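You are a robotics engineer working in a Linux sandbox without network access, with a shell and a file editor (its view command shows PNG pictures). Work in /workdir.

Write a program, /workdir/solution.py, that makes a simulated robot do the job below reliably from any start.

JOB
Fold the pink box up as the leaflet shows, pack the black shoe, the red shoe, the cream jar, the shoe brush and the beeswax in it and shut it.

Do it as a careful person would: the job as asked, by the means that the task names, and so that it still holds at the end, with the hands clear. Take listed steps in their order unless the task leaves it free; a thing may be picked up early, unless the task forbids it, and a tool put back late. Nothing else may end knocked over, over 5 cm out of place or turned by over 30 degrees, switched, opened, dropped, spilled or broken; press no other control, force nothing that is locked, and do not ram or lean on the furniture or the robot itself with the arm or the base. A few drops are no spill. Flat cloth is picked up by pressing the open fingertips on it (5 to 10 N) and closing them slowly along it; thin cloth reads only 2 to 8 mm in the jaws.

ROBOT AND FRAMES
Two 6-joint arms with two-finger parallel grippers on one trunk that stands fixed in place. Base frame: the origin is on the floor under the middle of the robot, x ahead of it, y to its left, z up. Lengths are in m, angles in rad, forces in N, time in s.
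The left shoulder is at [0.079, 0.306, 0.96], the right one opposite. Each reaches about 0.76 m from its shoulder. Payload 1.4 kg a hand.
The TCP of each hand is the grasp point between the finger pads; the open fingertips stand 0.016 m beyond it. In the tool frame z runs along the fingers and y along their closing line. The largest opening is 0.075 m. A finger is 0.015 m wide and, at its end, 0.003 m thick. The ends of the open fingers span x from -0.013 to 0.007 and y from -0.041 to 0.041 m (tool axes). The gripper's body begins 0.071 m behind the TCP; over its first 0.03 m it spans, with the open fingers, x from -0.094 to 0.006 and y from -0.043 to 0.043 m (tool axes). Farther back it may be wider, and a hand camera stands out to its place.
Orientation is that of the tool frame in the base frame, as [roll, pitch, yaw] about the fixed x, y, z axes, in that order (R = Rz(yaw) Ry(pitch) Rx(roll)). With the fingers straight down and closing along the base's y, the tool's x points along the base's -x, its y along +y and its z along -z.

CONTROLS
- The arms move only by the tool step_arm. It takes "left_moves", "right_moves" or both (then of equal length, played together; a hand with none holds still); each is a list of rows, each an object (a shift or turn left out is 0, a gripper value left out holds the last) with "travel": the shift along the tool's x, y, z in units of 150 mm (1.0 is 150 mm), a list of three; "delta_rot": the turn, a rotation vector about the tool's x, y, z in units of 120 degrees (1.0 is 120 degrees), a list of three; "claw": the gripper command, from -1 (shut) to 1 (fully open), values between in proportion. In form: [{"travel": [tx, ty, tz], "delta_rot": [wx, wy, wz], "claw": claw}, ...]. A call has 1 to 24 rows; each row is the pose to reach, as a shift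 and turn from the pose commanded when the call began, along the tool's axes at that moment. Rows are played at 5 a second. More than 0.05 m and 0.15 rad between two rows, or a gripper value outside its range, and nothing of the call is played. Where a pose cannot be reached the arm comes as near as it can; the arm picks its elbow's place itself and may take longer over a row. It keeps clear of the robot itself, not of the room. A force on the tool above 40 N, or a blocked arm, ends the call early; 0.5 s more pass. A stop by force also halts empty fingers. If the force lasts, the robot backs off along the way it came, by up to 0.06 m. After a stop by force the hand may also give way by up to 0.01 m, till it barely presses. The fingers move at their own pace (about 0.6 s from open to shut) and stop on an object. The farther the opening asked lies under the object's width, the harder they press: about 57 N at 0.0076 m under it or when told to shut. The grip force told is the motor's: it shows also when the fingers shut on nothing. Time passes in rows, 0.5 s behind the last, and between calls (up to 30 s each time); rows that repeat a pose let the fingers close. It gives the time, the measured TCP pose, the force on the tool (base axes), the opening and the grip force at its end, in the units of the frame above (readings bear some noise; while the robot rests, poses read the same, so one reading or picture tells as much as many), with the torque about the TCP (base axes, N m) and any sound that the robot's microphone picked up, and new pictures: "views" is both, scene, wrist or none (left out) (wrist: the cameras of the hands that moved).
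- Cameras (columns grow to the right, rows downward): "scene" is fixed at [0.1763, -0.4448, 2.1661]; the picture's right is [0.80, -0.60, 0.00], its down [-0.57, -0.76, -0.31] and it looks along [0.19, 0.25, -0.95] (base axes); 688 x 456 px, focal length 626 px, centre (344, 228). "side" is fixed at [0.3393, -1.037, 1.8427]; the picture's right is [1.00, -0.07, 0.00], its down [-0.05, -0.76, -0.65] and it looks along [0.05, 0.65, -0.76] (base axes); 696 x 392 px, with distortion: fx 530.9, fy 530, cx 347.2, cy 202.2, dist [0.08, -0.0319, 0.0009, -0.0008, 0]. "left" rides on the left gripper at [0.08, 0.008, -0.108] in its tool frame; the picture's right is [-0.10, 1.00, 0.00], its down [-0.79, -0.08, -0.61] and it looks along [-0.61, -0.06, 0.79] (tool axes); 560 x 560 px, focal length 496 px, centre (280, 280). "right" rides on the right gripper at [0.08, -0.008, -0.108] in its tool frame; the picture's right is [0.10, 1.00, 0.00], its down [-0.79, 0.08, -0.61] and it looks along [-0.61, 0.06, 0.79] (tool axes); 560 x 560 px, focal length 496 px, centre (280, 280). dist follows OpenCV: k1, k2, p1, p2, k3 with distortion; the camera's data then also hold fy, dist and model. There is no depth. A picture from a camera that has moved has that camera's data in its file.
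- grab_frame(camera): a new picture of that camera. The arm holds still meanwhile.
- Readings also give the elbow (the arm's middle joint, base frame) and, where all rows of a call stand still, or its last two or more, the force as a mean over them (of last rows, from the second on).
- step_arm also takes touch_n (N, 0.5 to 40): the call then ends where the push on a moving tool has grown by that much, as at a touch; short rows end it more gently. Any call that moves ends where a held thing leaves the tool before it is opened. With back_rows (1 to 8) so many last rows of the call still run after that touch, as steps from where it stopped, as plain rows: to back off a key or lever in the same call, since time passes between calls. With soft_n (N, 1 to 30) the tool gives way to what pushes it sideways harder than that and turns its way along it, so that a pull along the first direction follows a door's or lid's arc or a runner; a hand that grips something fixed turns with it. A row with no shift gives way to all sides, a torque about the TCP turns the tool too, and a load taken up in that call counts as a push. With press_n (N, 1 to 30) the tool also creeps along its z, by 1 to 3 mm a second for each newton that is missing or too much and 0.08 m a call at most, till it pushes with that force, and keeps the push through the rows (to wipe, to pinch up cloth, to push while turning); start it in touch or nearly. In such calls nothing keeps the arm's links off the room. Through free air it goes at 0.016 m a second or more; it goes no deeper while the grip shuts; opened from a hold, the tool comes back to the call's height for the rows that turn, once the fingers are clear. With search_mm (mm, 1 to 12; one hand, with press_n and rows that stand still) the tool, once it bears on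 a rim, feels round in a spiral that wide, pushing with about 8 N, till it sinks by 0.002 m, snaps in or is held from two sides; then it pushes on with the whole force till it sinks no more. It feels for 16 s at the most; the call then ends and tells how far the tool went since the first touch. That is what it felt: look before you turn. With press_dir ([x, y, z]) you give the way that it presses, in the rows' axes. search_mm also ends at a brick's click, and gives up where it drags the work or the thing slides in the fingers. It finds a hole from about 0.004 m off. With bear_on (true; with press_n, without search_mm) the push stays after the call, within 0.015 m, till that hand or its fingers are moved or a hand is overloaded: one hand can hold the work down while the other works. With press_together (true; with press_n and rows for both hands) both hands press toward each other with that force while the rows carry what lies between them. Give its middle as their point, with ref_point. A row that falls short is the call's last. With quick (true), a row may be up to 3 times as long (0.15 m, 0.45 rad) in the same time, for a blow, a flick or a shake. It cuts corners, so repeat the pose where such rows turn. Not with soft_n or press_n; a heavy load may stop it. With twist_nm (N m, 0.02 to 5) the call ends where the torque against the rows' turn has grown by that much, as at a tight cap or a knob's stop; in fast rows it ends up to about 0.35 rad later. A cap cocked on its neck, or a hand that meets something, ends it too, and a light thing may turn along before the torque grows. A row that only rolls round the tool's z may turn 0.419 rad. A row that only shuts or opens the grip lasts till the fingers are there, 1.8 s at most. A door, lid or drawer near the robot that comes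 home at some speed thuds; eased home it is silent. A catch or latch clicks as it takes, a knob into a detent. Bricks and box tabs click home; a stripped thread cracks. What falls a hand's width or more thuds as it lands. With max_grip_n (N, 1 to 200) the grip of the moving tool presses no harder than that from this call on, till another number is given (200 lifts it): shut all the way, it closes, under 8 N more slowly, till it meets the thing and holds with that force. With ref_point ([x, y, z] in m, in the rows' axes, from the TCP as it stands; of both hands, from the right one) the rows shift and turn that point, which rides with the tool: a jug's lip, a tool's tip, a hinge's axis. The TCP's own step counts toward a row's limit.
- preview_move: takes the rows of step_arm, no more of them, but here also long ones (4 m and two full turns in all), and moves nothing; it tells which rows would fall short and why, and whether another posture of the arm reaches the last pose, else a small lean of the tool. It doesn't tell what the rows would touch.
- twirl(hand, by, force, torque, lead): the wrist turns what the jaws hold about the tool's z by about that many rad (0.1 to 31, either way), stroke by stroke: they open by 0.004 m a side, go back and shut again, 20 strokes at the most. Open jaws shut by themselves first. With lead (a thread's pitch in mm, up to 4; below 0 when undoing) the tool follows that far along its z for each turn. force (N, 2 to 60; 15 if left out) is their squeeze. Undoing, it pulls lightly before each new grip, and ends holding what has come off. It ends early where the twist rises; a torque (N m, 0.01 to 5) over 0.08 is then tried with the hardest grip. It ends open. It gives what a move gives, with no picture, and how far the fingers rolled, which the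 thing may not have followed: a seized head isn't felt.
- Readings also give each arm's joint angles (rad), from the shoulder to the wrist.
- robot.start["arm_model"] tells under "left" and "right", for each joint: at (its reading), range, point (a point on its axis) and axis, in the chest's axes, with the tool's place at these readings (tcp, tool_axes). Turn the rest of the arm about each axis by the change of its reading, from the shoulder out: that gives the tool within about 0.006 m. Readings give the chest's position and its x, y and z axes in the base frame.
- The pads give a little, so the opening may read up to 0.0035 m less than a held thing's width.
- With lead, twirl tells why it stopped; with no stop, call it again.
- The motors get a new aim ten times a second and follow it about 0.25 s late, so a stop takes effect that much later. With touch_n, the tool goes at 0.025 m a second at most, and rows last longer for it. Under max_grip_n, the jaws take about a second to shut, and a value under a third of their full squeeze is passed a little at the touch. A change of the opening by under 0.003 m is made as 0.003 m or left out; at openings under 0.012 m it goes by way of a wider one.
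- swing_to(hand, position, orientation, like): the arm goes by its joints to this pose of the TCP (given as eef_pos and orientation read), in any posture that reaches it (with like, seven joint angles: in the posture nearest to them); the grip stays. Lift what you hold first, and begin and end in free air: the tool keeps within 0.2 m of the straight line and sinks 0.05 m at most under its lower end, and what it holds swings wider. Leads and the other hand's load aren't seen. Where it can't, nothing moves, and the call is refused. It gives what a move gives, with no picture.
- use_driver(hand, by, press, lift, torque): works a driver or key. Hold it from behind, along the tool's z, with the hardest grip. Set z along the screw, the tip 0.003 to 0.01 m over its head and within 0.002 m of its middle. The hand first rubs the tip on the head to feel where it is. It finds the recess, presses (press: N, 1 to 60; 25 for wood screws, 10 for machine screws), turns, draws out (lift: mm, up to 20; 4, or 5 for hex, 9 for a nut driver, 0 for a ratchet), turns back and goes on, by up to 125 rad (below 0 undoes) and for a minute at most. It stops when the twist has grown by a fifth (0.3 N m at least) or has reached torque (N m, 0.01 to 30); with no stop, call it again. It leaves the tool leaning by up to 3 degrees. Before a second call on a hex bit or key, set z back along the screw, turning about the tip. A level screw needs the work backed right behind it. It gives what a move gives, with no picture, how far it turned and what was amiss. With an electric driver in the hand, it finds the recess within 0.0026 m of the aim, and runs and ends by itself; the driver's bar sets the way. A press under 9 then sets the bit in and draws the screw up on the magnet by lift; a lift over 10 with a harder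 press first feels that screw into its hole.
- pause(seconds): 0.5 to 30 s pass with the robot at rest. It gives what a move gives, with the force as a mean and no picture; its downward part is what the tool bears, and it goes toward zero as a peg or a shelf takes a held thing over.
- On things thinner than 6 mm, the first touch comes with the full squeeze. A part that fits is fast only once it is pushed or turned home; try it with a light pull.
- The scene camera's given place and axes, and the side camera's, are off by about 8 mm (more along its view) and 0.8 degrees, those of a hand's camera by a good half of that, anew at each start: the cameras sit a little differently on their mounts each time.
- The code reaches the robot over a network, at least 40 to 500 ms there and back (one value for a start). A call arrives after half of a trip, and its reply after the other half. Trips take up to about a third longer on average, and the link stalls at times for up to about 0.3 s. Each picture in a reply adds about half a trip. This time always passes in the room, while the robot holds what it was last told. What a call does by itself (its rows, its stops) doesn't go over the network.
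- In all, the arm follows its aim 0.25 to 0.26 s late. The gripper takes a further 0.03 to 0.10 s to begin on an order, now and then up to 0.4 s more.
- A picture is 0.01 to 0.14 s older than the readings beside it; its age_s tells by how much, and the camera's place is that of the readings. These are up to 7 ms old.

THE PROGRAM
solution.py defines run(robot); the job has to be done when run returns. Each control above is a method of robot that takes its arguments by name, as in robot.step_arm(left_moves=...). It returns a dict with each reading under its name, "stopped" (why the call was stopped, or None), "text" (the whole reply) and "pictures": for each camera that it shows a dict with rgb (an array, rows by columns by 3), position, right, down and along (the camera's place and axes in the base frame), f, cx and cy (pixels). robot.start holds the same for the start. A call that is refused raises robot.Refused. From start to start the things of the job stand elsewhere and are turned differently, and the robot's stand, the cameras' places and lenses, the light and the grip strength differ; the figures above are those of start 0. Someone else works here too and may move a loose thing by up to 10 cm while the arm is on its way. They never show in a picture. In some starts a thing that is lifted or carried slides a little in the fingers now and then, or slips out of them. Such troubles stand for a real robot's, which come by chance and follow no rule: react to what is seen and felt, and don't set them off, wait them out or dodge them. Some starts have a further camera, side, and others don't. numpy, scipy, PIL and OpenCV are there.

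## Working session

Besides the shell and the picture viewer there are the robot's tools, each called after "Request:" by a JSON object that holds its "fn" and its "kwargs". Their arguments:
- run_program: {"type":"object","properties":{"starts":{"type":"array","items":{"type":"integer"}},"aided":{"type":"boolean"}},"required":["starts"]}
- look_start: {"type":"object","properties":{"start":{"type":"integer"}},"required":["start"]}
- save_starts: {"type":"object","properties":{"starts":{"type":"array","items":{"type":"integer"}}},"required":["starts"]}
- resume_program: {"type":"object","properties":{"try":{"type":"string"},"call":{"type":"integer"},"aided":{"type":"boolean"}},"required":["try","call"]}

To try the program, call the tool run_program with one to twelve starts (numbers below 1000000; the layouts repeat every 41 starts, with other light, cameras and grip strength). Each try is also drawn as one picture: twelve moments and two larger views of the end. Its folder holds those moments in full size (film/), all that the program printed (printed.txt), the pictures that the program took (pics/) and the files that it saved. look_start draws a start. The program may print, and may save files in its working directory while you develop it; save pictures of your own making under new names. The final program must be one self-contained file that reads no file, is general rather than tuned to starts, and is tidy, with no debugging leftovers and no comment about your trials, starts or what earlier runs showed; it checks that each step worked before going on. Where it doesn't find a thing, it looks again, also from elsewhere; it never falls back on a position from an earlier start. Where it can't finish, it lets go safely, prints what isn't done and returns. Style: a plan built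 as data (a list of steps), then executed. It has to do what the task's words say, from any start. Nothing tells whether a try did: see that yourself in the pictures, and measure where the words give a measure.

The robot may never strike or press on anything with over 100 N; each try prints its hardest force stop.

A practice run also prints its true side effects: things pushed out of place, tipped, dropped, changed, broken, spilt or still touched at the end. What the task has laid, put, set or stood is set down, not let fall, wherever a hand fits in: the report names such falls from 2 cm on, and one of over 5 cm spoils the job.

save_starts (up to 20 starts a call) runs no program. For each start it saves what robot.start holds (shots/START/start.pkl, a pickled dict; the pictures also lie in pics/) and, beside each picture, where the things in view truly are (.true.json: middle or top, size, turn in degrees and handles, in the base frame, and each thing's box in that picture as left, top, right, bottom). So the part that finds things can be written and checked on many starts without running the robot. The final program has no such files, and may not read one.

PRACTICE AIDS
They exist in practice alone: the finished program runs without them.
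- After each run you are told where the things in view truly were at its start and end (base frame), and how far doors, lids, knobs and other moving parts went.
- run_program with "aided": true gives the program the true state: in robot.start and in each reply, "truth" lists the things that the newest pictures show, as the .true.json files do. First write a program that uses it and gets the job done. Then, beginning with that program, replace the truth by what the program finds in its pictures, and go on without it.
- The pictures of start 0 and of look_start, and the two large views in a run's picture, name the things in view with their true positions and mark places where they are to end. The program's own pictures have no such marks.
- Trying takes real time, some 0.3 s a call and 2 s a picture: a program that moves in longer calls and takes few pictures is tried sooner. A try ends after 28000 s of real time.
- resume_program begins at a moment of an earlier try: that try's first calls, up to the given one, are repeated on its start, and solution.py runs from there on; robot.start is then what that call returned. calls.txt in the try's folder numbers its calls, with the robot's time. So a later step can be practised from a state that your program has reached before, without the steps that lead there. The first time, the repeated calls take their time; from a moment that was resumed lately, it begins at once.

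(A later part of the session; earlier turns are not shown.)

```bash
cd /workdir; grep -v "    see " runs/112_start325/log.txt | sed -n '/STAGE 4/,$p' | cut -c1-200 | head -130
```

```text
== STAGE 4 fold the front wall up, over and into its slots
CHECKPOINT 0349 call 349 t575 cpu32
== station [360. -55.   0.] 0.25
== leg [ 431.8 -122.8   61.3] [360. -55.  -0.] 14 of 14 left
== aside black shoe -5 left [524. 165. -21.] [581. 177. 150.]
  look black shoe 0.59 [-1.  2.  0.] 50
  356 astride miss [ 1.  -0.5  1.3] P [ 0.5 -0.3 -0.7] g75.0/0 SR88 FR89 BR89
  357 gripped miss [ 0.3 -0.7 -0.6] P [-0.3  0.   0.5] g39.1/17 SR88 FR89 BR89
  look black shoe 0.36 [  -2.   -6. -191.] 31
  363 down miss [-0.2  1.2  1.1] P [ 0.2 -0.1 -0.5] g39.1/16 SR88 FR89 BR89
  look black shoe 0.61 [   2.    1. -182.] 51
  survey [ 431.6 -122.4   61.3] SL93 SR89 FL90 FR93 BL90 BR89 | 430 -123 z742 yaw61 t0 SL87 missing [] red[2 2] cre[5 2] sho[ 6 -1] bee[ 5 -1] bla[4 0]
== leg [ 431.6 -122.4   61.3] [360. -55.   0.] 14 of 14 left
  check ['left'] True [1.5 0.1]
  377 hold miss [ 1.2 -0.9  1.8] P [-0.3  0.2 -0.2] g2.1/50 SR86 FR89 BR89
  survey [360.2 -54.6   0.6] SL93 SR89 FL90 FR93 BL90 BR88 | 357 -57 z742 yaw0 t0  missing [] red[2 2] cre[5 2] sho[6 0] bee[ 5 -1] bla[4 0]
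== DO front wall score 16 at [360.2 -54.6   0.6] Roll r{sense1, along0, pitch20} Hold l{}
  check ['left', 'right'] True [0.1 0. ]
  397 hold miss [-3.6 -0.2 -1.7] P [  0.2  -2.3 -21. ] g75.0/0 SL87 SR86 BL87 BR89
  check ['right', 'left'] True [0.1 0. ]
  406 anch tip [90.3 -1.2] P [-6.7 -0.  -1.9] g54.0/0 SL87 SR86 BL87 BR89
  408 rel tip [96.4  2.2] P [-0.1  0.2  0.3] g54.8/0 SL87 SR86 BL87 BR89
  416 anch tip [90.3 -1.4] P [-4.8 -0.1 -1.9] g54.1/0 SL87 SR86 BL87 BR89
  417 45 tip [63.9 57.4] P [-4.6  0.2  0.3] g54.4/0 SL87 SR86 BL87 BR89 FW36 WT11 IW10
  421 95 tip [-6.1 83.7] P [-2.1 -0.1 -1.9] g54.6/0 SL87 FL90 FR90 BL87 BR89 FW90 WT8 IW7
  422 ('tip', 30, '37') tip [-23.6  76.6] P [-4.5  0.3 -3.8] g54.4/0 SL87 FL100 FR99 BL87 BR89 FW91 WT24 IW13
  423 ('tip', 45, '48') tip [-30.3  70.5] P [-3.4  0.2 -4.9] g54.4/0 SL87 FL100 FR100 BL87 BR89 FW91 WT36 IW13
  424 ('tip', 60, '62') tip [-35.9  61.9] P [-1.4  0.3 -5.4] g54.8/0 SL87 FL100 FR100 BL87 BR89 FW91 WT50 IW13
  425 ('tip', 75, '72') tip [-36.7  53.7] P [ 0.7 -0.1 -5.9] g54.9/0 SL87 FL93 FR94 BL87 BR89 FW91 WT62 IW13
  426 ('tip', 90, '88') tip [-34.4  42.7] P [ 1.8 -0.  -5.6] g55.0/1 SL88 FL89 FR90 BL87 BR89 FW86 WT83 IW12
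  427 ('down', 36) tip [-32.4  33.8] P [ 1.7  0.2 -7.4] g42.4/1 SL90 FL89 FR89 BL87 BR89 FW85 WT95 IW14
  428 ('down', 31) tip [-31.1  27.8] P [ 1.6  0.2 -9. ] g42.4/1 SL90 FL89 FR89 BL87 BR89 FW85 WT92 IW26
  429 ('down', 25) tip [-28.5  18.9] P [ 1.7  0.4 -8. ] g42.4/0 SL90 FL90 FR90 BL87 BR89 FW88 WT97 IW36
  430 ('down', 19) tip [-33.9   8.9] P [ 3.   0.4 -5.4] g42.6/2 SL90 FL89 FR89 BL87 BR89 FW87 WT96 IW33
  !! 434 stopped in row 5 (right hand): the held thing left the tool; the commanded pose is now the measured one
  436 pinched tip [-1.9  1.1] P [ -0.1  -0.2 -21.1] g8.3/50 SL89 FL90 FR90 BL87 BR89 FW90 WT64 IW116
  440 ('pushed', 15, 33.1) tip [-2.   4.7] P [  0.   -0.5 -22.2] g8.5/33 SL89 FL90 FR90 BL87 BR89 FW90 WT70 IW110
  444 ('pushed', 13, 16.0) tip [-2.   9.6] P [  0.2  -0.4 -23.6] g9.2/16 SL89 FL90 FR90 BL87 BR89 FW90 WT80 IW101
  !! 445 heard: click, click
  449 ('pushed', 21, 19.6) tip [-2. 13.] P [  0.2  -0.5 -26.7] g9.0/20 SL89 FL90 FR90 BL87 BR89 FW90 WT79 IW102
  452 rel tip [ 1.9 71.9] P [-0.3 -0.1 -0.8] g28.1/0 SL89 FL90 FR90 BL87 BR89 FW89 WT78 IW101
  survey [361.7 -56.5   1.1] SL91 SR95 FL85 FR92 BL90 BR88 FW90 WT80 IW100 | 358 -58 z741 yaw1 t0  missing [] red[2 2] cre[5 2] sho[ 6 -1] bee[ 5 -1] bla[4 0]
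== STAGE 5 raise the back wall with the lid
CHECKPOINT 0457 call 457 t777 cpu41
== DO back wall score 22 at [361.7 -56.5   1.1] LidStroke l{sense-1, along0, pitch0} FrontPinch r{}
  check ['right', 'left'] True [1.5 0.3]
  468 hold miss [ 0.8 -0.   0.8] P [-0.1  0.1 -0.5] g8.5/50 SL89 SR89 FL90 FR90 FW90 WT78 IW103
  check ['left', 'right'] True [1.1 0.1]
  471 tilt miss [ 2.8 -2.1  0.8] P [-0.1  0.8 -1. ] g8.5/50 SL89 SR89 FL90 FR90 FW90 WT77 IW103
  473 under tip [195.    7.7] P [-0.  -0.2  0.3] g0.0/36 SL89 SR89 FL90 FR90 FW90 WT77 IW103
  474 34 tip [167.7  94.9] P [-1.8 -0.   0.1] g0.0/35 SL89 SR89 FL90 FR90 FW90 WT78 IW103 LID11
  476 top tip [-19.6 181.6] P [-1.  -0.2 -0.4] g0.0/35 SR89 FL90 FR90 FW90 WT78 IW103 BW87 LID11 FLAP2
  479 back tip [150.1 164.6] P [0.2 0.1 0.6] g0.0/35 SL88 SR89 FL90 FR90 FW90 WT78 IW103
  survey [363.6 -58.1   1.1] SL91 SR94 FL83 FR92 BL90 BR91 FW90 WT80 IW100 BW42 | 360 -59 z741 yaw1 t0  missing [] red[2 2] cre[5 2] sho[ 6 -1] bee[ 5 -1] bla[4 0]
== STAGE 6 fold the lid's wings in
CHECKPOINT 0485 call 485 t826 cpu42
== station [430. -95.  45.] 0.20
== leg [363.6 -58.1   1.1] [430. -95.  45.] 10 of 10 right
  check ['right'] True [2.2 0.3]
  490 hold miss [ 0.1  0.4 -0.3] P [ 0.3 -0.2  0. ] g8.5/50 SL88 FL90 FR90 BL87 FW90 WT77 IW104 BW40
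  survey [423.1 -97.2  45.4] SL92 SR94 FL86 FR92 BL90 BR91 FW90 WT80 IW100 BW41 LID2 | 422 -100 z741 yaw45 t0  missing [] red[2 2] cre[5 2] sho[5 0] bee[ 5 -1] bla[4 0]
== DO right wing score 13 at [423.1 -97.2  45.4] Grip l{pitch40, sense1} FrontPinch r{}
  check ['right', 'left'] True [2.1 0.4]
  504 hold miss [-0.1 -0.2  0.3] P [-0.1  0.1 -0.1] g8.5/50 SL88 FL90 FR90 BL87 FW90 WT75 IW105 BW40
  check ['left', 'right'] True [2.1 0.1]
  511 clamped miss [ 0.4 -0.1 -0.2] P [ 0.1  0.1 -0.3] g2.1/50 SL88 FL90 BL87 BR89 FW90 WT75 IW105 LID2
  513 over miss [ 1.2 -2.7  2.2] P [ 1.2  0.5 -0.4] g2.1/50 SL88 FL90 BR89 FW90 WT75 IW105 WR149
  514 rel miss [-0.4  2.4  1.3] P [ 0.3 -0.  -0.5] g20.1/0 SL88 FL90 BL87 FW90 WT75 IW105 WR87
  survey [424.1 -98.3  44.9] SL93 SR94 FL86 FR92 BL90 BR91 FW90 WT80 IW100 BW37 WR94 | 422 -99 z741 yaw45 t0  missing [] red[1 2] cre[5 1] sho[5 0] bee[ 5 -1] bla[4 0]
CHECKPOINT 0520 call 520 t901 cpu51
== station [460. -30. 105.] 0.16
== leg [424.1 -98.3  44.9] [457.2 -35.3 100.4] 13 of 14 right
  check ['right'] True [1.9 0.1]
  526 hold miss [0.5 0.4 0.7] P [ 0.2  0.2 -0.4] g8.5/50 SL88 SR89 FL90 FR90 BL87 FW90 WT74 IW106 BW36
  survey [457.4 -43.4 100. ] SL93 SR94 FL86 FR92 BL90 BR91 FW90 WT80 IW100 BW37 WR94 | 456 -38 z741 yaw100 t0  missing [] red[1 2] cre[5 1] sho[5 0] bee[ 5 -1] bla[3 0]
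== leg [457.4 -43.4 100. ] [460. -30. 105.] 2 of 2 left
  check ['left'] True [5.4 0.4]
  537 hold miss [ 0.2 -0.6 -0.4] P [0.1 0.1 0.1] g8.5/50 SR89 FL90 FR90 BR89 FW90 WT74 IW107 BW36 WR87
  survey [456.9 -29.8 104.5] SL93 SR94 FL86 FR92 BL90 BR91 FW90 WT80 IW100 BW37 WR94 | 456 -30 z741 yaw104 t0  missing [] red[1 2] cre[5 1] sho[5 0] bee[ 5 -1] bla[3 0]
== DO left wing score 13 at [456.9 -29.8 104.5] Grip r{pitch-20, sense-1} FrontPinch l{}
  check ['left', 'right'] True [2.6 0.1]
  551 hold miss [-1.4 -1.  -1.1] P [0.  0.  0.3] g8.5/50 SR89 FR90 BL87 BR89 FW90 WT73 IW107 BW36
  check ['right', 'left'] True [1.7 0.7]
  555 clamped miss [-0.5  0.2 -0. ] P [ 0.  -0.4 -0. ] g2.1/50 SR89 FR90 BL87 BR89 FW90 WT73 IW107 WL23
  557 over miss [ 2.   3.7 -1.8] P [-0.1 -1.1  0.1] g1.9/50 SR89 FR90 BL87 FW90 WT73 IW108 WL148
  558 rel miss [-0.4 -0.9 -1.7] P [0.2 0.2 1. ] g19.9/0 SR89 FR90 BL87 BR89 FW90 WT73 IW108 WL87
  survey [529.3  60.1 120.1] SL93 SR94 FL86 FR92 BL90 BR91 FW90 WT80 IW100 BW35 WL89 WR94 | 505 51 z741 yaw120 t0  missing [] red[1 2] cre[5 2] sho[6 0] bee[ 5 -1] bla[3 1]
== STAGE 7 fold the lid's flap in
CHECKPOINT 0564 call 564 t992 cpu60
== station [520.  30. 165.] 0.67
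== leg [529.3  60.1 120.1] [520.  30. 165.] 10 of 10 left
== aside black shoe -0 left [582. 176. -34.] [ 356. -273.  120.]
  look black shoe 0.50 [1. 2. 0.] 51
  570 astride miss [12.2 -4.6 15.2] P [-0.6 -0.  -1.8] g74.8/0 SL88 SR88 FL88 FR88 BR89 FW25 WT51 IW68 BW36
Setback: the fingers came down on the black shoe
  survey [515.7  58.8 124.2] SL93 SR94 FL86 FR92 BL90 BR91 FW90 WT80 IW100 BW35 WL89 WR94 | 487 45 z741 yaw124 t0  missing [] red[1 2] cre[5 2] sho[6 0] bee[ 5 -1] bla[3 1]
CHECKPOINT 0578 call 578 t1012 cpu64
== station [480.  45. 165.] 0.68
== leg [515.7  58.8 124.2] [480.  45. 165.] 10 of 10 left
  check ['left'] True [1.7 0.3]
  589 hold miss [ 1.6 -2.3  2. ] P [-0.2  0.1 -0.4] g0.0/38 SL88 SR88 FL85 FR87 BR89 FW39 WT51 IW68 BW34
Setback: the hand did not get hold of the box
  survey [498.1  53.4 129.9] SL94 SR94 FL86 FR92 BL90 BR92 FW90 WT80 IW100 BW36 WL89 WR94 | 471 36 z741 yaw129 t0  missing [] red[1 2] cre[5 2] sho[6 0] bee[ 5 -1] bla[3 1]
CHECKPOINT 0598 call 598 t1042 cpu67
== station [500.  -15.  157.5] 0.69
== leg [498.1  53.4 129.9] [500.  -15.  157.5] 7 of 7 left
  check ['left'] True [2.5 0.3]
  603 hold miss [1.9 1.7 5.5] P [-0.1  0.1 -1.7] g0.0/38 SL88 SR88 FL82 FR87 BR89 FW38 WT52 IW68 BW34
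Setback: the hand did not get hold of the box
  survey [490.7  46.9 132. ] SL94 SR94 FL86 FR92 BL90 BR92 FW90 WT80 IW100 BW36 WL89 WR94 | 464 28 z741 yaw131 t0  missing [] red[1 2] cre[6 2] sho[6 0] bee[ 5 -1] bla[3 1]
CHECKPOINT 0612 call 612 t1068 cpu70
== station [ 490.    0. -180.] 0.64
== leg [490.7  46.9 132. ] [ 490.    0. -180.] 11 of 11 left
  check ['left'] True [2.3 0.2]
  618 hold miss [0.1 1.2 1.7] P [-0.6 -0.2 -0.2] g0.0/38 SL87 SR88 FL82 FR87 BR89 FW37 WT52 IW68 BW34
Setback: the hand did not get hold of the box
  survey [484.1  39.  135.5] SL94 SR94 FL86 FR92 BL90 BR92 FW90 WT80 IW100 BW36 WL89 WR94 | 458 18 z741 yaw135 t0  missing [] red[1 3] cre[6 2] sho[6 0] bee[5 0] bla[3 1]
CHECKPOINT 0627 call 627 t1093 cpu73
== station [440. -90. 150.] 0.67
== leg [484.1  39.  135.5] [440. -90. 150.] 8 of 8 left
  check ['left'] True [2.1 0.2]
  633 hold miss [1.  0.6 2.4] P [-0.3 -0.1 -0.7] g0.0/39 SL87 SR88 FL82 FR87 BR89 FW37 WT52 IW68 BW33
Setback: the hand did not get hold of the box
  survey [479.2  31.  139.2] SL94 SR94 FL86 FR92 BL90 BR92 FW90 WT80 IW100 BW36 WL89 WR94 | 454 8 z741 yaw139 t0  missing [] red[1 3] cre[6 2] sho[6 0] bee[5 0] bla[3 1]
CHECKPOINT 0642 call 642 t1118 cpu77
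== station [ 480. -120.  150.] 0.66
== leg [479.2  31.  139.2] [ 480. -120.  150.] 9 of 9 left
  check ['left'] True [0.9 0.3]
  649 hold miss [ 2.4 -1.4  4.3] P [ 0.1 -0.1 -1.4] g0.0/39 SL87 SR88 FL82 FR87 BR89 FW36 WT51 IW68 BW34
Setback: the hand did not get hold of the box
```

```bash
cd /workdir; cat wt.py; cat > t_tmp.py <<'E'
import glob,re
for f in sorted(glob.glob('runs/11[0-2]_*/log.txt')+glob.glob('runs/10[89]_*/log.txt')):
    L=open(f).read().split('\n')
    seq=[];on=False;hand='?';last=None
    for l in L:
        if 'STAGE 4' in l: on=True
        if not on: continue
        m=re.search(r' (rel|hold) .*g([\d.]+)/(\d+).* WT(\d+) IW(\d+)',l)
        if m and (m[1]=='hold' or 'tip [' in l):
            seq.append(('R' if m[1]=='rel' else '')+m[4]+('/'+m[3] if m[1]=='hold' else ''))
    print(f.split('/')[1],' '.join(seq))
E
python3 t_tmp.py
```

```text
import sys,glob,pickle,re
for d in sys.argv[1:]:
    d='runs/%s_start%s'%tuple(d.split(':'))
    T={int(l.split()[0]):float(l.split()[1]) for l in open(d+'/calls.txt') if l[0].isdigit()}
    holds=[int(l.split()[0]) for l in open(d+'/log.txt') if ' hold miss' in l and re.search(r' g[89]\.',l)]
    out=[];last=None
    for f in sorted(glob.glob(d+'/view_*.pkl')):
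        v=pickle.load(open(f,'rb'))
        if 'pink box wall top' not in v['seen']: continue
        wt=v['truth']['pink box wall top']['now']; 
        if wt<60: continue
        n=sum(h<=v['call'] for h in holds)
        if last is None or abs(wt-last[0])>0.25 or n!=last[1]:
            out.append('%d:%.0fs p%d %.1f'%(v['call'],T.get(v['call'],0),n,wt)); last=(wt,n)
    print(d,' | '.join(out))
108_start127 R82 82/60 82/60 81/60 80/60 79/60 79/60 78/60 78/60 80/60 80/60 79/60 80/60
108_start128 R82 82/56 82/56 81/56 80/56 79/56 78/56 78/56 78/56 78/56 77/56
108_start132 R79 79/57 78/58 78/58 78/58 77/58 77/58 77/58 77/58 77/58 76/58 76/58
108_start135 R81 82/56 81/56 80/56 79/56 79/56 78/56 78/55 78/56 78/56 77/57 79/56 78/56 78/56 78/56 77/56 77/56 76/56 76/56 78/56 77/56 78/56 78/56 77/56
108_start137 R81 81/50 80/50 80/50 79/50 78/50 78/50 77/50 76/50 76/50 75/50 79/50
108_start139 R80 80/53 80/53 79/52 79/53 79/53 79/53 78/53 78/53 78/53 79/53 79/40 79/41 79/40 79/41 79/41
108_start140 R80 80/50 80/50 79/50 79/51 79/50 78/50 78/50 77/51 77/50
108_start142 R79 80/60 79/60 78/60 78/60 78/60 78/60 77/60 77/59 76/60 76/60 77/61
108_start143 R80 80/55 80/55 79/54 79/55 80/55 80/56 79/55
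108_start146 R81 82/52 81/53 80/53 80/54 80/53 80/53 80/53 79/53 79/53 78/53 78/54 77/53 77/53 76/53
108_start185 R80 79/60 79/60 78/60 78/60 78/60 78/60 77/60 78/60 78/60 77/60 77/60 77/60
108_start201 R79 79/58 79/58 78/59 77/58 77/58 77/58 77/58 76/58 76/58 76/58 76/58 75/58 74/58
109_start205 R79 80/57 80/56 78/57 78/57 77/57 77/57 77/57 77/57 77/57 78/56 77/57 76/57 77/57 78/57 78/57 77/57 77/57 76/56 76/57 77/57 76/57 77/57 79/57 79/57 79/57 78/56
109_start216 R82 82/57 81/57 81/57 80/57 80/57 79/57 78/57 78/57 80/57 79/57
109_start217 R82 82/56 81/56 79/56 79/56 78/56 78/56 78/56 77/56 77/55 77/56
109_start221 R80 80/53 80/53 79/53 78/52 77/53 77/53 77/52 76/53 76/53 76/53
109_start225 R80 80/55 80/55 79/55 79/54 78/55 78/55 77/55 76/55 79/55 79/55
109_start226 54/0 54/60 54/0 54/0 53/60 53/0 53/0 53/60 53/0 53/60 53/0 53/60 53/0
109_start228 R82 82/54 82/54 81/53 80/53 80/53 79/53 79/53 79/53 78/53 77/53
109_start229 R80 80/51 79/51 78/51 78/51 78/51 77/51 77/51 77/51 77/51 77/51
109_start230 R79 80/56 79/55 79/55 79/55 79/54 78/55 78/55 77/54 76/55 76/55
109_start231 
109_start233 R82 82/54 81/54 80/54 80/54 79/54 78/54 78/53 78/54 77/54 77/54
109_start242 R82 82/58 81/58 81/58 80/58 80/58 79/58 78/58 78/58 78/58 77/58 77/58 76/58
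111_start264 R81 82/54 82/54 81/54 80/54 80/54 79/54 79/54 78/54 80/54 80/54 79/54 79/54 79/54 78/54 79/54 78/54 78/55 78/55 78/54 78/54 77/54 77/54 77/54 77/54 77/54 79/53 79/54 79/54
111_start269 R82 82/53 82/53 81/53 81/53 81/53 80/53 79/53 78/53 77/53 78/53
111_start271 R80 81/55 79/55 78/55 78/55 78/55 78/54 78/55 77/55 77/55 76/55 76/55
111_start275 R79 80/57 79/57 78/57 78/57 78/57 77/57 77/57 76/57 76/57
111_start276 R80 81/50 80/50 80/50 79/50 79/50 79/51 79/50 78/50 78/50 78/50 78/50 77/50 77/50 78/50
111_start277 R80 80/56 80/56 80/56 79/56 79/56 78/57 78/56 77/56 77/56 76/56 76/56 76/56 76/56 79/56 78/56 78/56 77/56 77/56 76/56 76/56 76/56 76/56 76/56 77/56 77/57 77/56 77/56 76/56 76/56
111_start278 R80 81/52 80/52 80/52 80/52 80/52 79/52 78/52 78/52 78/52 77/52 78/40 79/40 79/40
111_start279 R82 82/50 82/50 81/50 80/50 80/50 80/50 79/50 79/50 78/51 78/50 77/50
111_start281 R82 82/50 81/50 80/50 80/50 79/50 78/50 78/50 78/50 77/50 77/50
111_start282 R82 83/53 82/53 81/53 80/53 79/53 78/54 78/53 77/53 77/53 76/53 76/53
111_start285 R80 80/54 80/54 79/54 78/54 78/54 78/54 78/54 77/54 76/54 77/54
111_start286 R80 80/59 80/59 79/59 79/59 78/59 78/59 78/59 77/59 77/59
112_start287 R81 82/57 81/44
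112_start288 R82 82/51 81/51 80/50 79/51 79/51 78/51 78/51 77/50 76/51 76/51 76/51 78/51 78/51
112_start290 R83 83/53 82/53 81/53 80/53 80/53 79/53 78/53 77/52 76/53 76/53
112_start302 R81 82/58 81/58 79/58 79/58 78/58 77/58 76/58 75/58 75/58
112_start308 R81 80/60 80/60 79/60 78/60 77/60 77/60 76/60 76/60 76/60 75/60 75/60 75/60
112_start309 R82 82/56 81/55 81/56 82/56 81/56 80/57 80/56 79/56 80/43 79/56 78/56 77/56
112_start313 R79 80/59 79/60 78/60 78/60 78/60 77/60 76/60 76/60 76/60 76/60 75/60 76/60 76/60
112_start314 76/0 76/56 76/0 76/0 76/56 76/0 76/0 76/56 76/0 76/0 76/56 76/0 76/0 76/56 76/0 76/56 76/0 76/0
112_start319 R79 79/52 78/52 78/52 77/52 77/52 77/52 77/52 76/52 76/52 75/52
112_start321 R80 80/60 79/60 79/60 78/60 77/60 77/60 76/60 76/60 76/60 75/60
112_start324 R80 80/58 80/58 80/58 80/58 80/58 79/58 78/58 78/58 77/59 77/58
112_start325 R78 78/50 77/50 75/50 74/50 74/50 73/50 51/38 52/38 52/38 52/39 51/39 51/38 52/38 52/39 52/39 52/38 52/39 52/38
```

```bash
cd /workdir; grep -n "max_grip_n" src/*.py | cut -c1-200; python3 wt.py 108:139 111:278 112:309 112:325 108:137 111:277; cat src/j_shut.py
```

```text
src/e_start.py:93:        arm.move(*[Pose(arm.goal.tool, gap)] * 3, max_grip_n=200)
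src/g_fold.py:364:                arm.move(*[roll.astride(0, 10)] * 6, *[roll.astride(0, 5, 22)] * 4, step=4, max_grip_n=200)
src/g_fold.py:368:                arm.move(*[roll.astride(0, 13)] * 8, step=4, max_grip_n=grip)
src/g_fold.py:375:    arm.move(roll.astride(0, 6), *[roll.astride(28, 8)] * 4, step=4, max_grip_n=200)
src/h_pack.py:108:    arm.move(*[pick.at(0, 0.0)] * 7, max_grip_n=20)
src/h_pack.py:133:    arm.move(*[place.at(-1, gap)] * 3, max_grip_n=200)
runs/108_start139 426:744s p0 79.8 | 432:756s p1 80.2 | 465:822s p2 79.4 | 469:831s p3 79.4 | 484:869s p3 79.0 | 498:895s p4 78.9 | 502:904s p5 78.8 | 517:939s p5 78.5 | 535:968s p6 78.3 | 543:981s p7 78.2 | 579:1046s p7 77.9 | 709:1236s p8 77.9 | 741:1290s p9 77.6 | 746:1300s p10 79.0 | 761:1330s p10 78.7
runs/111_start278 421:900s p0 80.5 | 426:912s p1 81.0 | 445:962s p1 80.6 | 473:1024s p2 79.9 | 477:1035s p3 79.6 | 492:1079s p3 79.1 | 513:1120s p4 79.3 | 520:1134s p5 79.6 | 536:1177s p5 79.1 | 552:1212s p6 78.6 | 558:1227s p7 78.4 | 675:1457s p8 77.7 | 763:1617s p9 77.6 | 768:1629s p10 77.1 | 837:1774s p10 78.7
runs/112_start309 541:924s p0 81.7 | 550:937s p1 82.2 | 571:979s p1 81.7 | 584:1003s p2 80.4 | 588:1011s p3 81.1 | 603:1049s p3 80.5 | 616:1074s p4 81.2 | 621:1084s p5 80.9 | 637:1121s p5 80.1 | 651:1146s p6 79.5 | 657:1158s p7 80.2 | 688:1219s p7 79.6 | 793:1369s p8 78.7 | 865:1463s p8 79.5 | 904:1524s p9 78.7 | 933:1565s p10 77.5 | 937:1574s p11 77.1 | 951:1604s p11 76.8
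runs/112_start325 462:783s p0 77.9 | 470:796s p1 77.7 | 488:836s p1 76.6 | 502:862s p2 75.8 | 506:870s p3 75.4 | 523:909s p3 74.7 | 534:930s p4 73.7 | 548:953s p5 73.1 | 553:963s p6 73.1
runs/108_start137 479:837s p0 81.0 | 483:847s p1 81.4 | 502:888s p1 80.7 | 515:911s p2 79.7 | 519:920s p3 79.6 | 536:962s p3 78.9 | 552:988s p4 78.3 | 565:1010s p5 77.8 | 573:1023s p6 77.7 | 591:1061s p6 77.3 | 603:1085s p7 76.6 | 607:1094s p8 76.4 | 624:1130s p8 76.1 | 760:1343s p9 75.4 | 790:1386s p10 75.1 | 795:1396s p11 78.6 | 810:1426s p11 78.2
runs/111_start277 459:804s p0 79.9 | 468:818s p1 80.1 | 494:856s p1 79.5 | 500:868s p2 80.1 | 523:913s p2 79.8 | 536:938s p3 79.1 | 541:948s p4 79.4 | 556:985s p4 79.0 | 569:1010s p5 78.7 | 578:1024s p6 78.3 | 593:1061s p6 77.8 | 613:1093s p7 77.6 | 619:1105s p8 77.3 | 677:1209s p9 76.7 | 805:1405s p10 76.3 | 813:1418s p11 76.2 | 887:1549s p12 76.0 | 924:1606s p13 75.9 | 928:1615s p14 78.8 | 956:1655s p14 78.5 | 964:1668s p15 78.0 | 1005:1729s p16 77.5 | 1010:1739s p17 77.4 | 1038:1784s p18 76.7 | 1082:1850s p19 75.8 | 1086:1860s p20 75.9 | 1115:1906s p21 76.2 | 1155:1968s p22 75.8 | 1160:1978s p23 75.7 | 1182:2010s p24 77.3 | 1219:2068s p25 76.9 | 1223:2077s p26 77.2 | 1254:2125s p27 76.6 | 1292:2185s p28 76.2 | 1296:2194s p29 76.2
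# ---------------------------------------------------------------- shutting the lid

class Sweep(Way):
    """The fingers' slanted edges raise the lid and hook over its rim; then their tips press it down."""

    WALL, LID, TORQUE, GAP, HARDEST = 41.1, 128.1, 240.0, 50.0, 18.0
    RAMP, HOOK = np.array([-24.0, 0, -8]), np.array([-45.0, 0, -31])

    def __init__(self, angles, phase):
        self.frame, self.rest, self.phase = crease_frame(angles, "back wall"), angles["back wall"] + angles["lid"], phase
        self.reach, self.misfelt = 54.0, 1.5

    def at(self, spot, x, z, lean, force):
        return Pose(self.frame @ shift(x, 0, z) @ ry(lean) @ rz(180) @ DOWN @ shift(*-spot), self.GAP,
                    self.frame[:3, :3] @ (force[0], 0, force[1]), spot)

    def behind(self, angle):
        """The lid and the back wall rise as one."""
        radius, spot = self.WALL + self.LID + 1, self.RAMP + (self.HOOK - self.RAMP) * np.clip((angle - 72) / 24, 0, 1)
        need = self.TORQUE / radius * np.clip((angle - self.rest) / 25, 0, 1)
        return self.at(spot, radius * cos(angle), radius * sin(angle), np.clip(95 - angle, 0, 45), (-need * sin(angle), need * cos(angle)))

    def hooked(self, slope):
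        """Pushing down the lid keeps the box from sliding."""
        need, along = self.TORQUE / self.LID, np.interp(slope, (50, 75), (2, 5))
        force = along * cos(slope) - need * sin(slope), -along * sin(slope) - need * cos(slope)
        return self.at(self.HOOK, -(self.LID + 1) * cos(slope), self.WALL + (self.LID + 1) * sin(slope), np.interp(slope, (38, 56), (-12, 0)), force)

    def on_lid(self, slope, lean=45, back=-0.3, down=4.5):
        slope += self.misfelt * min(slope / 8, 1)
        off = CARD / 2 + FINGER_END * abs(sin(lean - slope))
        x, z = off * sin(slope) - self.reach * cos(slope), self.WALL + self.reach * sin(slope) + off * cos(slope)
        return self.at(np.array([0, 0, TIP]), x, z, lean, (back, -down))

    def feel_lid(self, lean=45):
        """The lid's slope, and how far along it the fingertips stand. They sink in a little as they press."""
        x, _, z = apply(inverse(self.frame) @ self.arm.tool(), (0, 0, TIP)) - (0, 0, self.WALL)
        off = CARD / 2 + FINGER_END * abs(sin(lean - bearing(-x, z))) - 0.1 * length(self.arm.push())
        return bearing(-x, z) - bearing(np.hypot(x, z), off) - self.misfelt, np.hypot(x, z)

    def outline(self):
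        start = self.behind(self.rest - 10)
        return [[Pose(shift(z=60) @ start.tool, self.GAP), start, self.behind(70), self.behind(98), self.hooked(78)],
                [self.hooked(56), self.hooked(36), self.on_lid(30, -12), self.on_lid(27, 15), self.on_lid(0, 0, 0, 13)],
                [self.on_lid(25), self.on_lid(7, 45, -4.5, 12)]][self.phase]


class Shoehorn(Finger):
    """The back of a finger folds the lid's flap in by its edge, and guides that down behind the front wall."""

    STAGES = ((24, 2, 62, 0.5), (24, -5, 58, 2.6), (23, -11, 54, 3.5), (21, -16, 51, 3.9))      # the lid's slope, x, z, push
    DESCENT = ((17, -16, 43, 3.9), (13, -15, 38, 3.7), (9, -14, 38, 3.2))
    BACK, higher = 2.7, 0.0

    def tip(self, x, z, push=0.0):
        return self.at(x + self.BACK, z, 20, 60.0, (-push, 0), inner=True)

    def holds_flap(self):
        """Whether the finger is behind the front wall with the flap against it."""
        return -25 < self.place()[0] < -7.5 and self.push()[0] < -1.8

    def outline(self):
        return [self.tip(32, 95), self.tip(22, 57), self.tip(*self.STAGES[-1][1:]), self.tip(*self.DESCENT[1][1:])]


def shut_ways(angles, _):
    walls, frame = surface(angles, family("back wall") + FRONT), crease_frame(angles, "front wall")
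    horns = [Shoehorn(frame, sense, pitch) for sense in (1, -1) for pitch in (-30, -20, -10, 0, 10, 20)]
    helps = (Ways(front_pinches(-100, -70, 70, 100), surface({**angles, "back wall": 90, "lid": 12}, FRONT)), None,
             Ways(horns, surface({**angles, "back wall": 90, "lid": 77}, FRONT + ["lid", "lid flap"])))
    return [(Ways([Sweep(angles, phase)], walls), help) for phase, help in enumerate(helps)]


def lower_lid(cell, sweep, pinch):
    """Bring the lid up and over till its flap hangs just above the front wall."""
    arm, (top, start) = sweep.arm, sweep.outline()[:2]
    arm.move(top, top, top.toward(start, 0.5))
    arm.settle(1.5)
    arm.move(start, step=12)
    arm.move(*[sweep.behind(angle) for angle in np.linspace(sweep.rest - 6, 98, 18)], sweep.hooked(80), step=10)
    show("hooked", sweep)
    expect(arm.push()[2] < -1.8, "the fingers did not hook over the lid's rim")
    cell.world.set_angle("back wall", 90, 1)
    cell.world.set_angle("lid", 12, 3)
    let_go(pinch)
    park(cell, pinch.arm.hand)
    arm.move(*[sweep.hooked(slope) for slope in (74, 68, 62, 56, 52, 48, 44, 40, 36)], step=6)
    show(36, sweep)
    arm.move(*[sweep.on_lid(*stage) for stage in ((33, -12), (32, -12), (31, 0), (30, 15), (29, 30), (28, 45))], step=6)
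    show(29, sweep)
    cell.world.set_angle("lid", 62, 3)


def move_both(cell, sweep, horn, slope, x, z, push):
    """Send the lid to a slope and the other hand to a place. The hand on the lid keeps the box from sliding."""
    down = sweep.press + 0.7 * push
    cell.move({sweep.arm: [sweep.on_lid(slope, 45, -0.3 - max(0.75 * push, 0.38 * down - 1), down)],
               horn.arm: [horn.tip(x, z, push)]}, step=4, turn=3)
    show(("A", slope, "%.1f %.1f" % (sweep.feel_lid()[0] - slope, down)), sweep); show("   B", horn)  #D


def lead_lid(cell, sweep, horn, slope, x, z, push, within=2.0):
    """The same, with the force that the lid turns out to take. While the other hand pushes, that is not eased."""
    for _ in range(5):
        move_both(cell, sweep, horn, slope, x, z, push)
        off, at_most = sweep.feel_lid()[0] - slope, sweep.press == sweep.HARDEST
        off = max(off, 0) if push else off
        sweep.press = np.clip(sweep.press + np.clip(0.45 * off, -3, 3), -2, sweep.HARDEST)
        if abs(off) < within or at_most:
            return


def feel_front(horn):
    """How far the front wall stands out from where it is thought to be."""
    horn.arm.move(horn.tip(28, 57), horn.tip(28, 32, 0.1), step=12)
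    horn.arm.settle()
    for x in range(20, -11, -3):
        horn.arm.move(horn.tip(x, 32, 0.1), step=4)
        show(("front", x), horn)
        if horn.push()[0] < -1.2:
            break
    return horn.place()[0] - horn.BACK - CARD / 2


def see_lid(cell, sweep, horn):
    """Let both hands follow the box, which may have slid, and learn by how much the lid's slope is misfelt."""
    world, before, view = cell.world, cell.world.box(), cell.look(horn.arm.hand)
    world.set_angle("lid", 180 - world.angle("back wall") - sweep.feel_lid()[0], 3)
    world.doubt_box(2, 0.7)
    trial = copy.deepcopy(world)
    seen = trial.see_box(view) > 0.7
    if not seen:
        trial = copy.deepcopy(world)
        trial.set_angle("back wall", 87, 2)
        trial.set_angle("lid", world.angle("lid") + 5, 6)
        trial.set_box(trial.box(trial.search_box(view, 32, 6, grain=4)), 6, 2)
        seen = trial.see_box(view, wider=(30, 20)) > 0.6
    if seen:
        world.state, world.covariance = trial.state, trial.covariance
    else:
        world.set_box(before @ shift(y=-feel_front(horn)), 3, 1)
    for way in (sweep, horn):
        way.follow(before, world.box())
    if seen:
        slope = 180 - world.angle("back wall") - world.angle("lid")
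        sweep.misfelt = np.clip(sweep.misfelt + sweep.feel_lid()[0] - slope, -1, 5)


def take_flap_down(cell, sweep, horn):
    """Tells whether the flap's edge has gone below the rim. Where it sticks high on the finger, that is slipped up under it."""
    for slips in range(3):
        if slips:
            move_both(cell, sweep, horn, 13, -16, horn.place()[1] + 15, 3.7)
        for stage in horn.DESCENT:
            if not horn.holds_flap():
                return sweep.feel_lid()[0] < 12
            lead_lid(cell, sweep, horn, *stage, within=3.5)
        if sweep.feel_lid()[0] < 14.5:
            break
    return sweep.feel_lid()[0] < 16.5


def steer_flap_in(cell, sweep, horn):
    """One hand presses the lid down while the other holds its flap in. Tells whether that has gone inside."""
    stages = np.add(horn.STAGES, (0, 0, horn.higher, 0))
    sweep.reach, sweep.press = sweep.feel_lid()[1], 3.5
    lead_lid(cell, sweep, horn, 24, 22, stages[0, 2], 0, within=1.5)
    horn.arm.settle()
    for stage in stages:
        lead_lid(cell, sweep, horn, *stage)
    folded = horn.place()[0] < -9.5         # too near its crease, the flap does not give
    horn.higher += 4 if folded else -6
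    if folded and take_flap_down(cell, sweep, horn):
        x, z = horn.place()
        horn.arm.move(horn.tip(x - horn.BACK, z, 1.5), horn.tip(x + 2, max(z, 52)), horn.tip(32, 75), step=5)
        show(("out", True), sweep)
        return True
    sweep.press = 3.5
    for stage in stages[::-1]:
        move_both(cell, sweep, horn, *stage)
    horn.arm.move(horn.tip(32, 75), step=5)
    show(("out", False), sweep)
    return False


def press_home(sweep):
    """Press the lid right down. Tells whether it has got there, which it does not with its flap outside."""
    sweep.arm.move(sweep.on_lid(4, 20, 0, 12), sweep.on_lid(0, 0, 0, 13), sweep.on_lid(0, 0, 0, 13), step=4)
    show("home", sweep)
    if sweep.miss()[2] > 0:
        return False
    sweep.arm.cell.call("pause", seconds=5)
    sweep.arm.move(sweep.on_lid(0, 0, 0, 0.1), sweep.on_lid(16, 0, 0, 0.1), step=3)
    show("eased", sweep)
    return True


def tuck_flap(cell, sweep, horn):
    """The lid would spring open if it were let go, so it stays under the fingers till its flap is in and holds it."""
    for _ in range(5):
        with contextlib.suppress(Stuck, cell.robot.Refused):
            travel(horn.arm, horn.outline()[0])
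            see_lid(cell, sweep, horn)
            print("  lid felt", sweep.feel_lid(), "mis %.1f" % sweep.misfelt, believed(cell.world), truebox())  #D
            if steer_flap_in(cell, sweep, horn):
                park(cell, horn.arm.hand)
                if press_home(sweep):
                    break
        sweep.arm.astray = horn.arm.astray = 0.0
        sweep.arm.move(sweep.on_lid(26, 45, -2, 3), step=4)
    sweep.arm.move(Pose(shift(z=50) @ sweep.arm.goal.tool), step=8)


def shut_lid(cell, _, sweep, pinch, *later):
    world, before, horn = cell.world, cell.world.box(), later[-1]
    take_places(cell, sweep, pinch)
    horn.follow(before, world.box())
    try:
        lower_lid(cell, sweep, pinch)
        tuck_flap(cell, sweep, horn)
        for crease, angle in (("back wall", 88), ("lid", 93), ("lid flap", 86)):
            world.set_angle(crease, angle, 1.5)
        park(cell)
        view = cell.look("scene")
        find_box(world, view)
        print("  lid covers %.2f" % world.card_share(view, "lid"))  #D
        expect(world.card_share(view, "lid") > 0.95, "the lid has come open again")
    except (Stuck, cell.robot.Refused):
        world.set_angle("back wall", 50, 12)
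        world.set_angle("lid", 0.6 * world.angle("lid"), 20)
        raise
```

```bash
cd /workdir; grep -v "    see " runs/112_start314/log.txt | sed -n '/STAGE 4/,$p' | cut -c1-200 | head -75; python3 rl.py 112 2>&1 | cut -c1-250 | head -60
```

```text
== STAGE 4 fold the front wall up, over and into its slots
CHECKPOINT 0400 call 400 t619 cpu33
== station [350. -30.   0.] 0.59
== leg [410.5  42.7  29.5] [350. -30.   0.] 7 of 7 left
  check ['left'] True [3.5 0. ]
  406 hold miss [ 1.7 -0.2  1.5] P [ 0.2 -0.4 -0.5] g1.9/56 SR86 FR89 BR85
  survey [348.1 -29.    0.3] SL83 SR91 FL90 FR90 BL90 BR90 | 341 -27 z742 yaw1 t0  missing [] bla[10 -3] cre[ 4 -3] sho[ 6 -6] bee[ 6 -4] red[12 -4]
== DO front wall score 18 at [348.1 -29.    0.3] Roll r{sense1, along0, pitch20} Hold l{}
  check ['left', 'right'] True [1.2 0. ]
  419 hold miss [-2.4  1.2 -0.7] P [ -0.8  -1.7 -21.9] g74.4/0 SL88 SR86 BL89 BR85
  check ['right', 'left'] True [0.2 0. ]
  429 anch tip [90.1 -1. ] P [-6.7 -0.2 -2. ] g53.9/0 SL88 SR86 BL89 BR85
  431 rel tip [97.1  3.9] P [-0.2 -0.1 -0.3] g54.9/0 SL88 SR86 BL89 BR85
  438 anch tip [90.2 -1.2] P [-4.9 -0.1 -1.8] g54.2/0 SL87 SR86 BL89 BR85
  439 45 tip [64.1 58.3] P [-4.8  0.2 -0.1] g54.2/0 SL87 SR86 BL89 BR85 FW37 WT10 IW9
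  443 95 tip [-5.3 83.6] P [-2.   0.1 -1.6] g54.6/0 SL87 FL90 FR90 BL89 BR85 FW90 WT8 IW7
  444 ('tip', 30, '35') tip [-22.1  77.1] P [-4.6  0.4 -3.6] g54.2/0 SL87 FL99 FR99 BL89 BR85 FW91 WT23 IW13
  445 ('tip', 45, '47') tip [-29.4  70.9] P [-3.7  0.1 -4.4] g54.2/0 SL87 FL99 FR99 BL89 BR85 FW91 WT36 IW13
  446 ('tip', 60, '58') tip [-34.1  64.2] P [-1.9  0.1 -5.7] g54.6/0 SL87 FL99 FR99 BL89 BR85 FW91 WT47 IW13
  447 ('tip', 75, '70') tip [-35.5  55.2] P [ 0.1 -0.2 -6.3] g54.9/0 SL87 FL96 FR97 BL89 BR85 FW91 WT60 IW13
  448 ('tip', 90, '86') tip [-34.6  44. ] P [ 1.6 -0.1 -5.9] g54.9/0 SL88 FL92 FR95 BL89 BR85 FW89 WT77 IW12
  449 ('down', 36) tip [-30.9  32. ] P [ 1.3  0.4 -6.7] g42.5/0 SL90 FL90 FR90 BL89 BR85 FW87 WT98 IW13
  450 ('down', 31) tip [-29.5  27. ] P [ 1.1  0.3 -8.7] g42.5/0 SL90 FL90 FR90 BL89 BR85 FW87 WT98 IW22
  451 ('down', 25) tip [-28.1  23.5] P [ 0.9  0.1 -9.5] g42.5/0 SL90 FL90 FR90 BL89 BR85 FW88 WT98 IW28
  452 ('down', 19) tip [-28.7  18.8] P [ 1.1  0.  -8.8] g42.5/1 SL90 FL90 FR90 BL89 BR85 FW88 WT98 IW35
  453 ('down', 13) tip [-34.6   2.5] P [ 3.1 -0.  -3.2] g42.8/2 SR90 FL89 FR89 BL89 BR85 FW87 WT97 IW29
  458 pinched tip [-9.3  0. ] P [  0.1  -0.2 -20.7] g27.9/54 SR90 FL89 FR89 BL89 BR85 FW86 WT24 IW119
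  462 ('pushed', 15, 31.2) tip [-1.8  6.4] P [ -1.1  -0.9 -22.9] g8.7/31 SL90 FL90 FR90 BL89 BR85 FW90 WT70 IW110
  466 ('pushed', 13, 20.1) tip [-1.7  7.6] P [ -1.1  -0.8 -23.1] g9.0/20 SL90 FL90 FR90 BL89 BR85 FW90 WT74 IW107
  471 ('pushed', 21, 34.2) tip [-1.6 14.3] P [ -1.1  -1.1 -27.1] g8.7/34 SL89 FL90 FR90 BL89 BR84 FW90 WT74 IW106
  475 ('pushed', 14, 19.8) tip [-1.5 10.8] P [ -1.   -0.5 -24. ] g9.0/20 SL89 FL90 FR90 BL89 BR84 FW90 WT75 IW105
  480 ('pushed', 23, 34.1) tip [-1.1 11.7] P [ -1.   -0.5 -28.2] g8.7/34 SL89 FL90 FR90 BL89 BR84 FW90 WT75 IW105
  484 ('pushed', 13, 18.8) tip [-1.2  8.6] P [ -1.   -0.5 -23.3] g9.0/19 SL89 FL90 FR90 BL89 BR84 FW90 WT76 IW105
  489 ('pushed', 25, 34.1) tip [-1.  12.7] P [ -1.1  -0.6 -30.6] g8.7/34 SL89 FL90 FR90 BL89 BR84 FW90 WT76 IW105
  493 ('pushed', 14, 11.2) tip [0.1 0.9] P [ -0.8   0.2 -20.5] g9.0/11 SL89 FL90 FR90 BL89 BR84 FW90 WT77 IW103
  498 ('pushed', 23, 33.9) tip [-1.1 12.8] P [ -1.1  -0.8 -28.6] g8.7/34 SL89 FL90 FR90 BL89 BR84 FW90 WT76 IW104
  502 ('pushed', 12, 10.8) tip [-0.5  1. ] P [ -0.8   0.1 -20.6] g9.3/11 SL89 FL90 FR90 BL89 BR84 FW90 WT78 IW103
  507 ('pushed', 27, 38.2) tip [-0.3 13.5] P [ -1.3  -0.8 -33.1] g8.7/38 SL89 FL90 FR90 BL89 BR84 FW91 WT77 IW104
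  511 ('pushed', 14, 13.1) tip [-0.1  1.2] P [ -0.8   0.3 -20.6] g9.0/13 SL88 FL90 FR90 BL89 BR84 FW90 WT78 IW103
  516 ('pushed', 25, 33.2) tip [-0.  10.8] P [ -1.1  -0.5 -30. ] g8.7/33 SL88 FL90 FR90 BL89 BR84 FW90 WT77 IW103
  520 ('pushed', 16, 18.5) tip [0.2 6.6] P [ -1.   -0.2 -22.6] g9.0/18 SL88 FL90 FR90 BL89 BR84 FW90 WT77 IW104
Setback: the inner wall's tabs did not click into their slots
  survey [349.2 -31.6   0.5] SL88 SR93 FL90 FR90 BL90 BR90 FW88 WT23 | 342 -31 z741 yaw1 t0  missing [] bla[10 -3] cre[ 4 -3] sho[ 6 -6] bee[ 6 -4] red[12 -4]
CHECKPOINT 0538 call 538 t945 cpu36
== DO front wall score 18 at [349.2 -31.6   0.5] Roll r{sense1, along0, pitch20} Hold l{}
  check ['left', 'right'] True [0.9 0. ]
  549 hold miss [-1.1  0.9 -0.9] P [ -0.7  -1.7 -21.9] g74.4/0 SL88 SR89 BL89 BR84 FW90 WT76 IW103
  check ['right', 'left'] True [0.4 0. ]
  556 95 tip [-6.1 74.2] P [0.3 0.4 0.7] g54.9/0 SL88 FL90 BL89 BR84 FW90 WT76 IW103
  557 ('tip', 30, '60') tip [-44.9  68.4] P [-0.1  0.1 -0.2] g54.9/0 SL88 FL90 BL89 BR84 FW90 WT76 IW103
  558 ('tip', 45, '71') tip [-45.   57.7] P [-0.1 -0.1 -0.2] g54.9/0 SL88 FL90 BL89 BR84 FW90 WT76 IW103
Setback: the inner wall slipped off the finger
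  survey [349.  -33.6   0.5] SL87 SR93 FL85 FR91 BL90 BR90 FW89 WT18 | 342 -31 z741 yaw1 t0  missing [] bla[ 9 -4] cre[ 4 -4] sho[ 5 -6] bee[ 6 -5] red[12 -5]
CHECKPOINT 0575 call 575 t991 cpu37
== station [390. -30. -15.] 0.53
== leg [349.  -33.6   0.5] [390. -30. -15.] 5 of 5 right
== aside black shoe 12 left [556. 249.  39.] [333. 367.   0.]
  look black shoe 0.51 [3. 2. 0.] 64
  look black shoe 0.51 [-1. -1.  1.] 53
  587 astride miss [ 0.8 -1.5  2.2] P [ 0.   0.  -0.6] g74.7/0 SR89 BR84
  588 gripped miss [-1.1 -0.6 -1.5] P [-0.3 -0.1  0.6] g39.1/17 SR89 BR84
  look black shoe 0.36 [ 1.  -2.  -2.1] 44
  594 down miss [0.3 0.7 0.6] P [ 0.4  0.2 -1.2] g39.1/17 BL89
  look black shoe 0.40 [ 1. -1.  2.] 59
  survey [348.9 -33.9   0.5] SL86 SR93 FL84 FR91 BL90 BR90 FW89 WT14 | 342 -31 z741 yaw1 t0  missing ['black shoe'] cre[ 4 -4] sho[ 5 -6] bee[ 6 -5] red[11 -5] bla[12 -1]
== leg [348.9 -33.9   0.5] [390. -30. -15.] 5 of 5 right
  check ['right'] True [0.5 0. ]
  608 hold miss [-1.1 -1.9 -1.8] P [-0.1  0.1  0.4] g1.9/56 SR88 FR90 BR84 FW90 WT76 IW103
  survey [390.7 -28.6 -15.2] SL86 SR93 FL84 FR91 BL90 BR90 FW89 WT13 | 383 -24 z741 yaw-15 t0  missing ['black shoe'] cre[ 4 -4] sho[ 5 -6] bee[ 6 -5] red[11 -5] bla[12 -1]
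== DO front wall score 18 at [390.7 -28.6 -15.2] Roll r{sense1, along0, pitch20} Hold l{}
  check ['left', 'right'] True [0.5 0. ]
  627 hold miss [-2.5 -0.3 -0.9] P [ -1.6  -1.5 -21.6] g75.0/0 SL88 SR88 BL88 BR84 FW90 WT76 IW103
  check ['right', 'left'] True [0.1 0. ]
  634 95 tip [-6.  77.2] P [0.1 0.3 0.1] g54.9/0 SL88 SR88 FL90 BL88 BR84 FW90 WT76 IW103
  635 ('tip', 30, '59') tip [-46.7  70.4] P [ 0.1  0.  -0.2] g54.9/0 SL88 SR88 FL90 BL88 BR84 FW90 WT76 IW103
112_start287 true 86 88 89 90 bel 90 88 90 90 l{sense-1, pitch20} | 30:  60:  90:  ok 2
112_start288 true 80 86 87 89 bel 84 90 91 90 l{sense-1, pitch0} | 30:  60:  90:  ok 2
112_start290 true 86 88 89 88 bel 89 92 90 90 r{sense1, pitch0} | 30:  60:  90:  ok 2
112_start302 true 87 87 89 88 bel 93 85 88 90 l{sense-1, pitch10} | 30:  60:  90:  ok 2
112_start308 true 86 88 76 89 bel 91 88 90 90 l{sense-1, pitch20} | 30:  60:  90:  ok 4
112_start309 true 86 87 89 89 bel 91 90 88 88 r{sense1, pitch0} | 30:  60:  90:  ok 2
112_start313 true 86 87 89 90 bel 90 95 88 91 l{sense-1, pitch20} | 30:  60:  90:  ok 5
112_start314 true 88 86 89 89 bel 83 91 90 90 r{sense1, pitch20} | 30:  60:  90:  FAIL 14
112_start319 true 86 86 90 88 bel 88 90 90 90 r{sense1, pitch0} | 30:  60:  90:  ok 2
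112_start321 true 88 87 90 88 bel 95 92 89 90 l{sense-1, pitch10} | 30:  60:  90:  ok 3
112_start324 true 86 86 90 87 bel 90 88 91 93 l{sense-1, pitch0} | 30:  60:  90:  ok 1
112_start325 true 87 86 90 89 bel 93 89 90 93 r{sense1, pitch20} | 30:  60:  90:  ok 3
```

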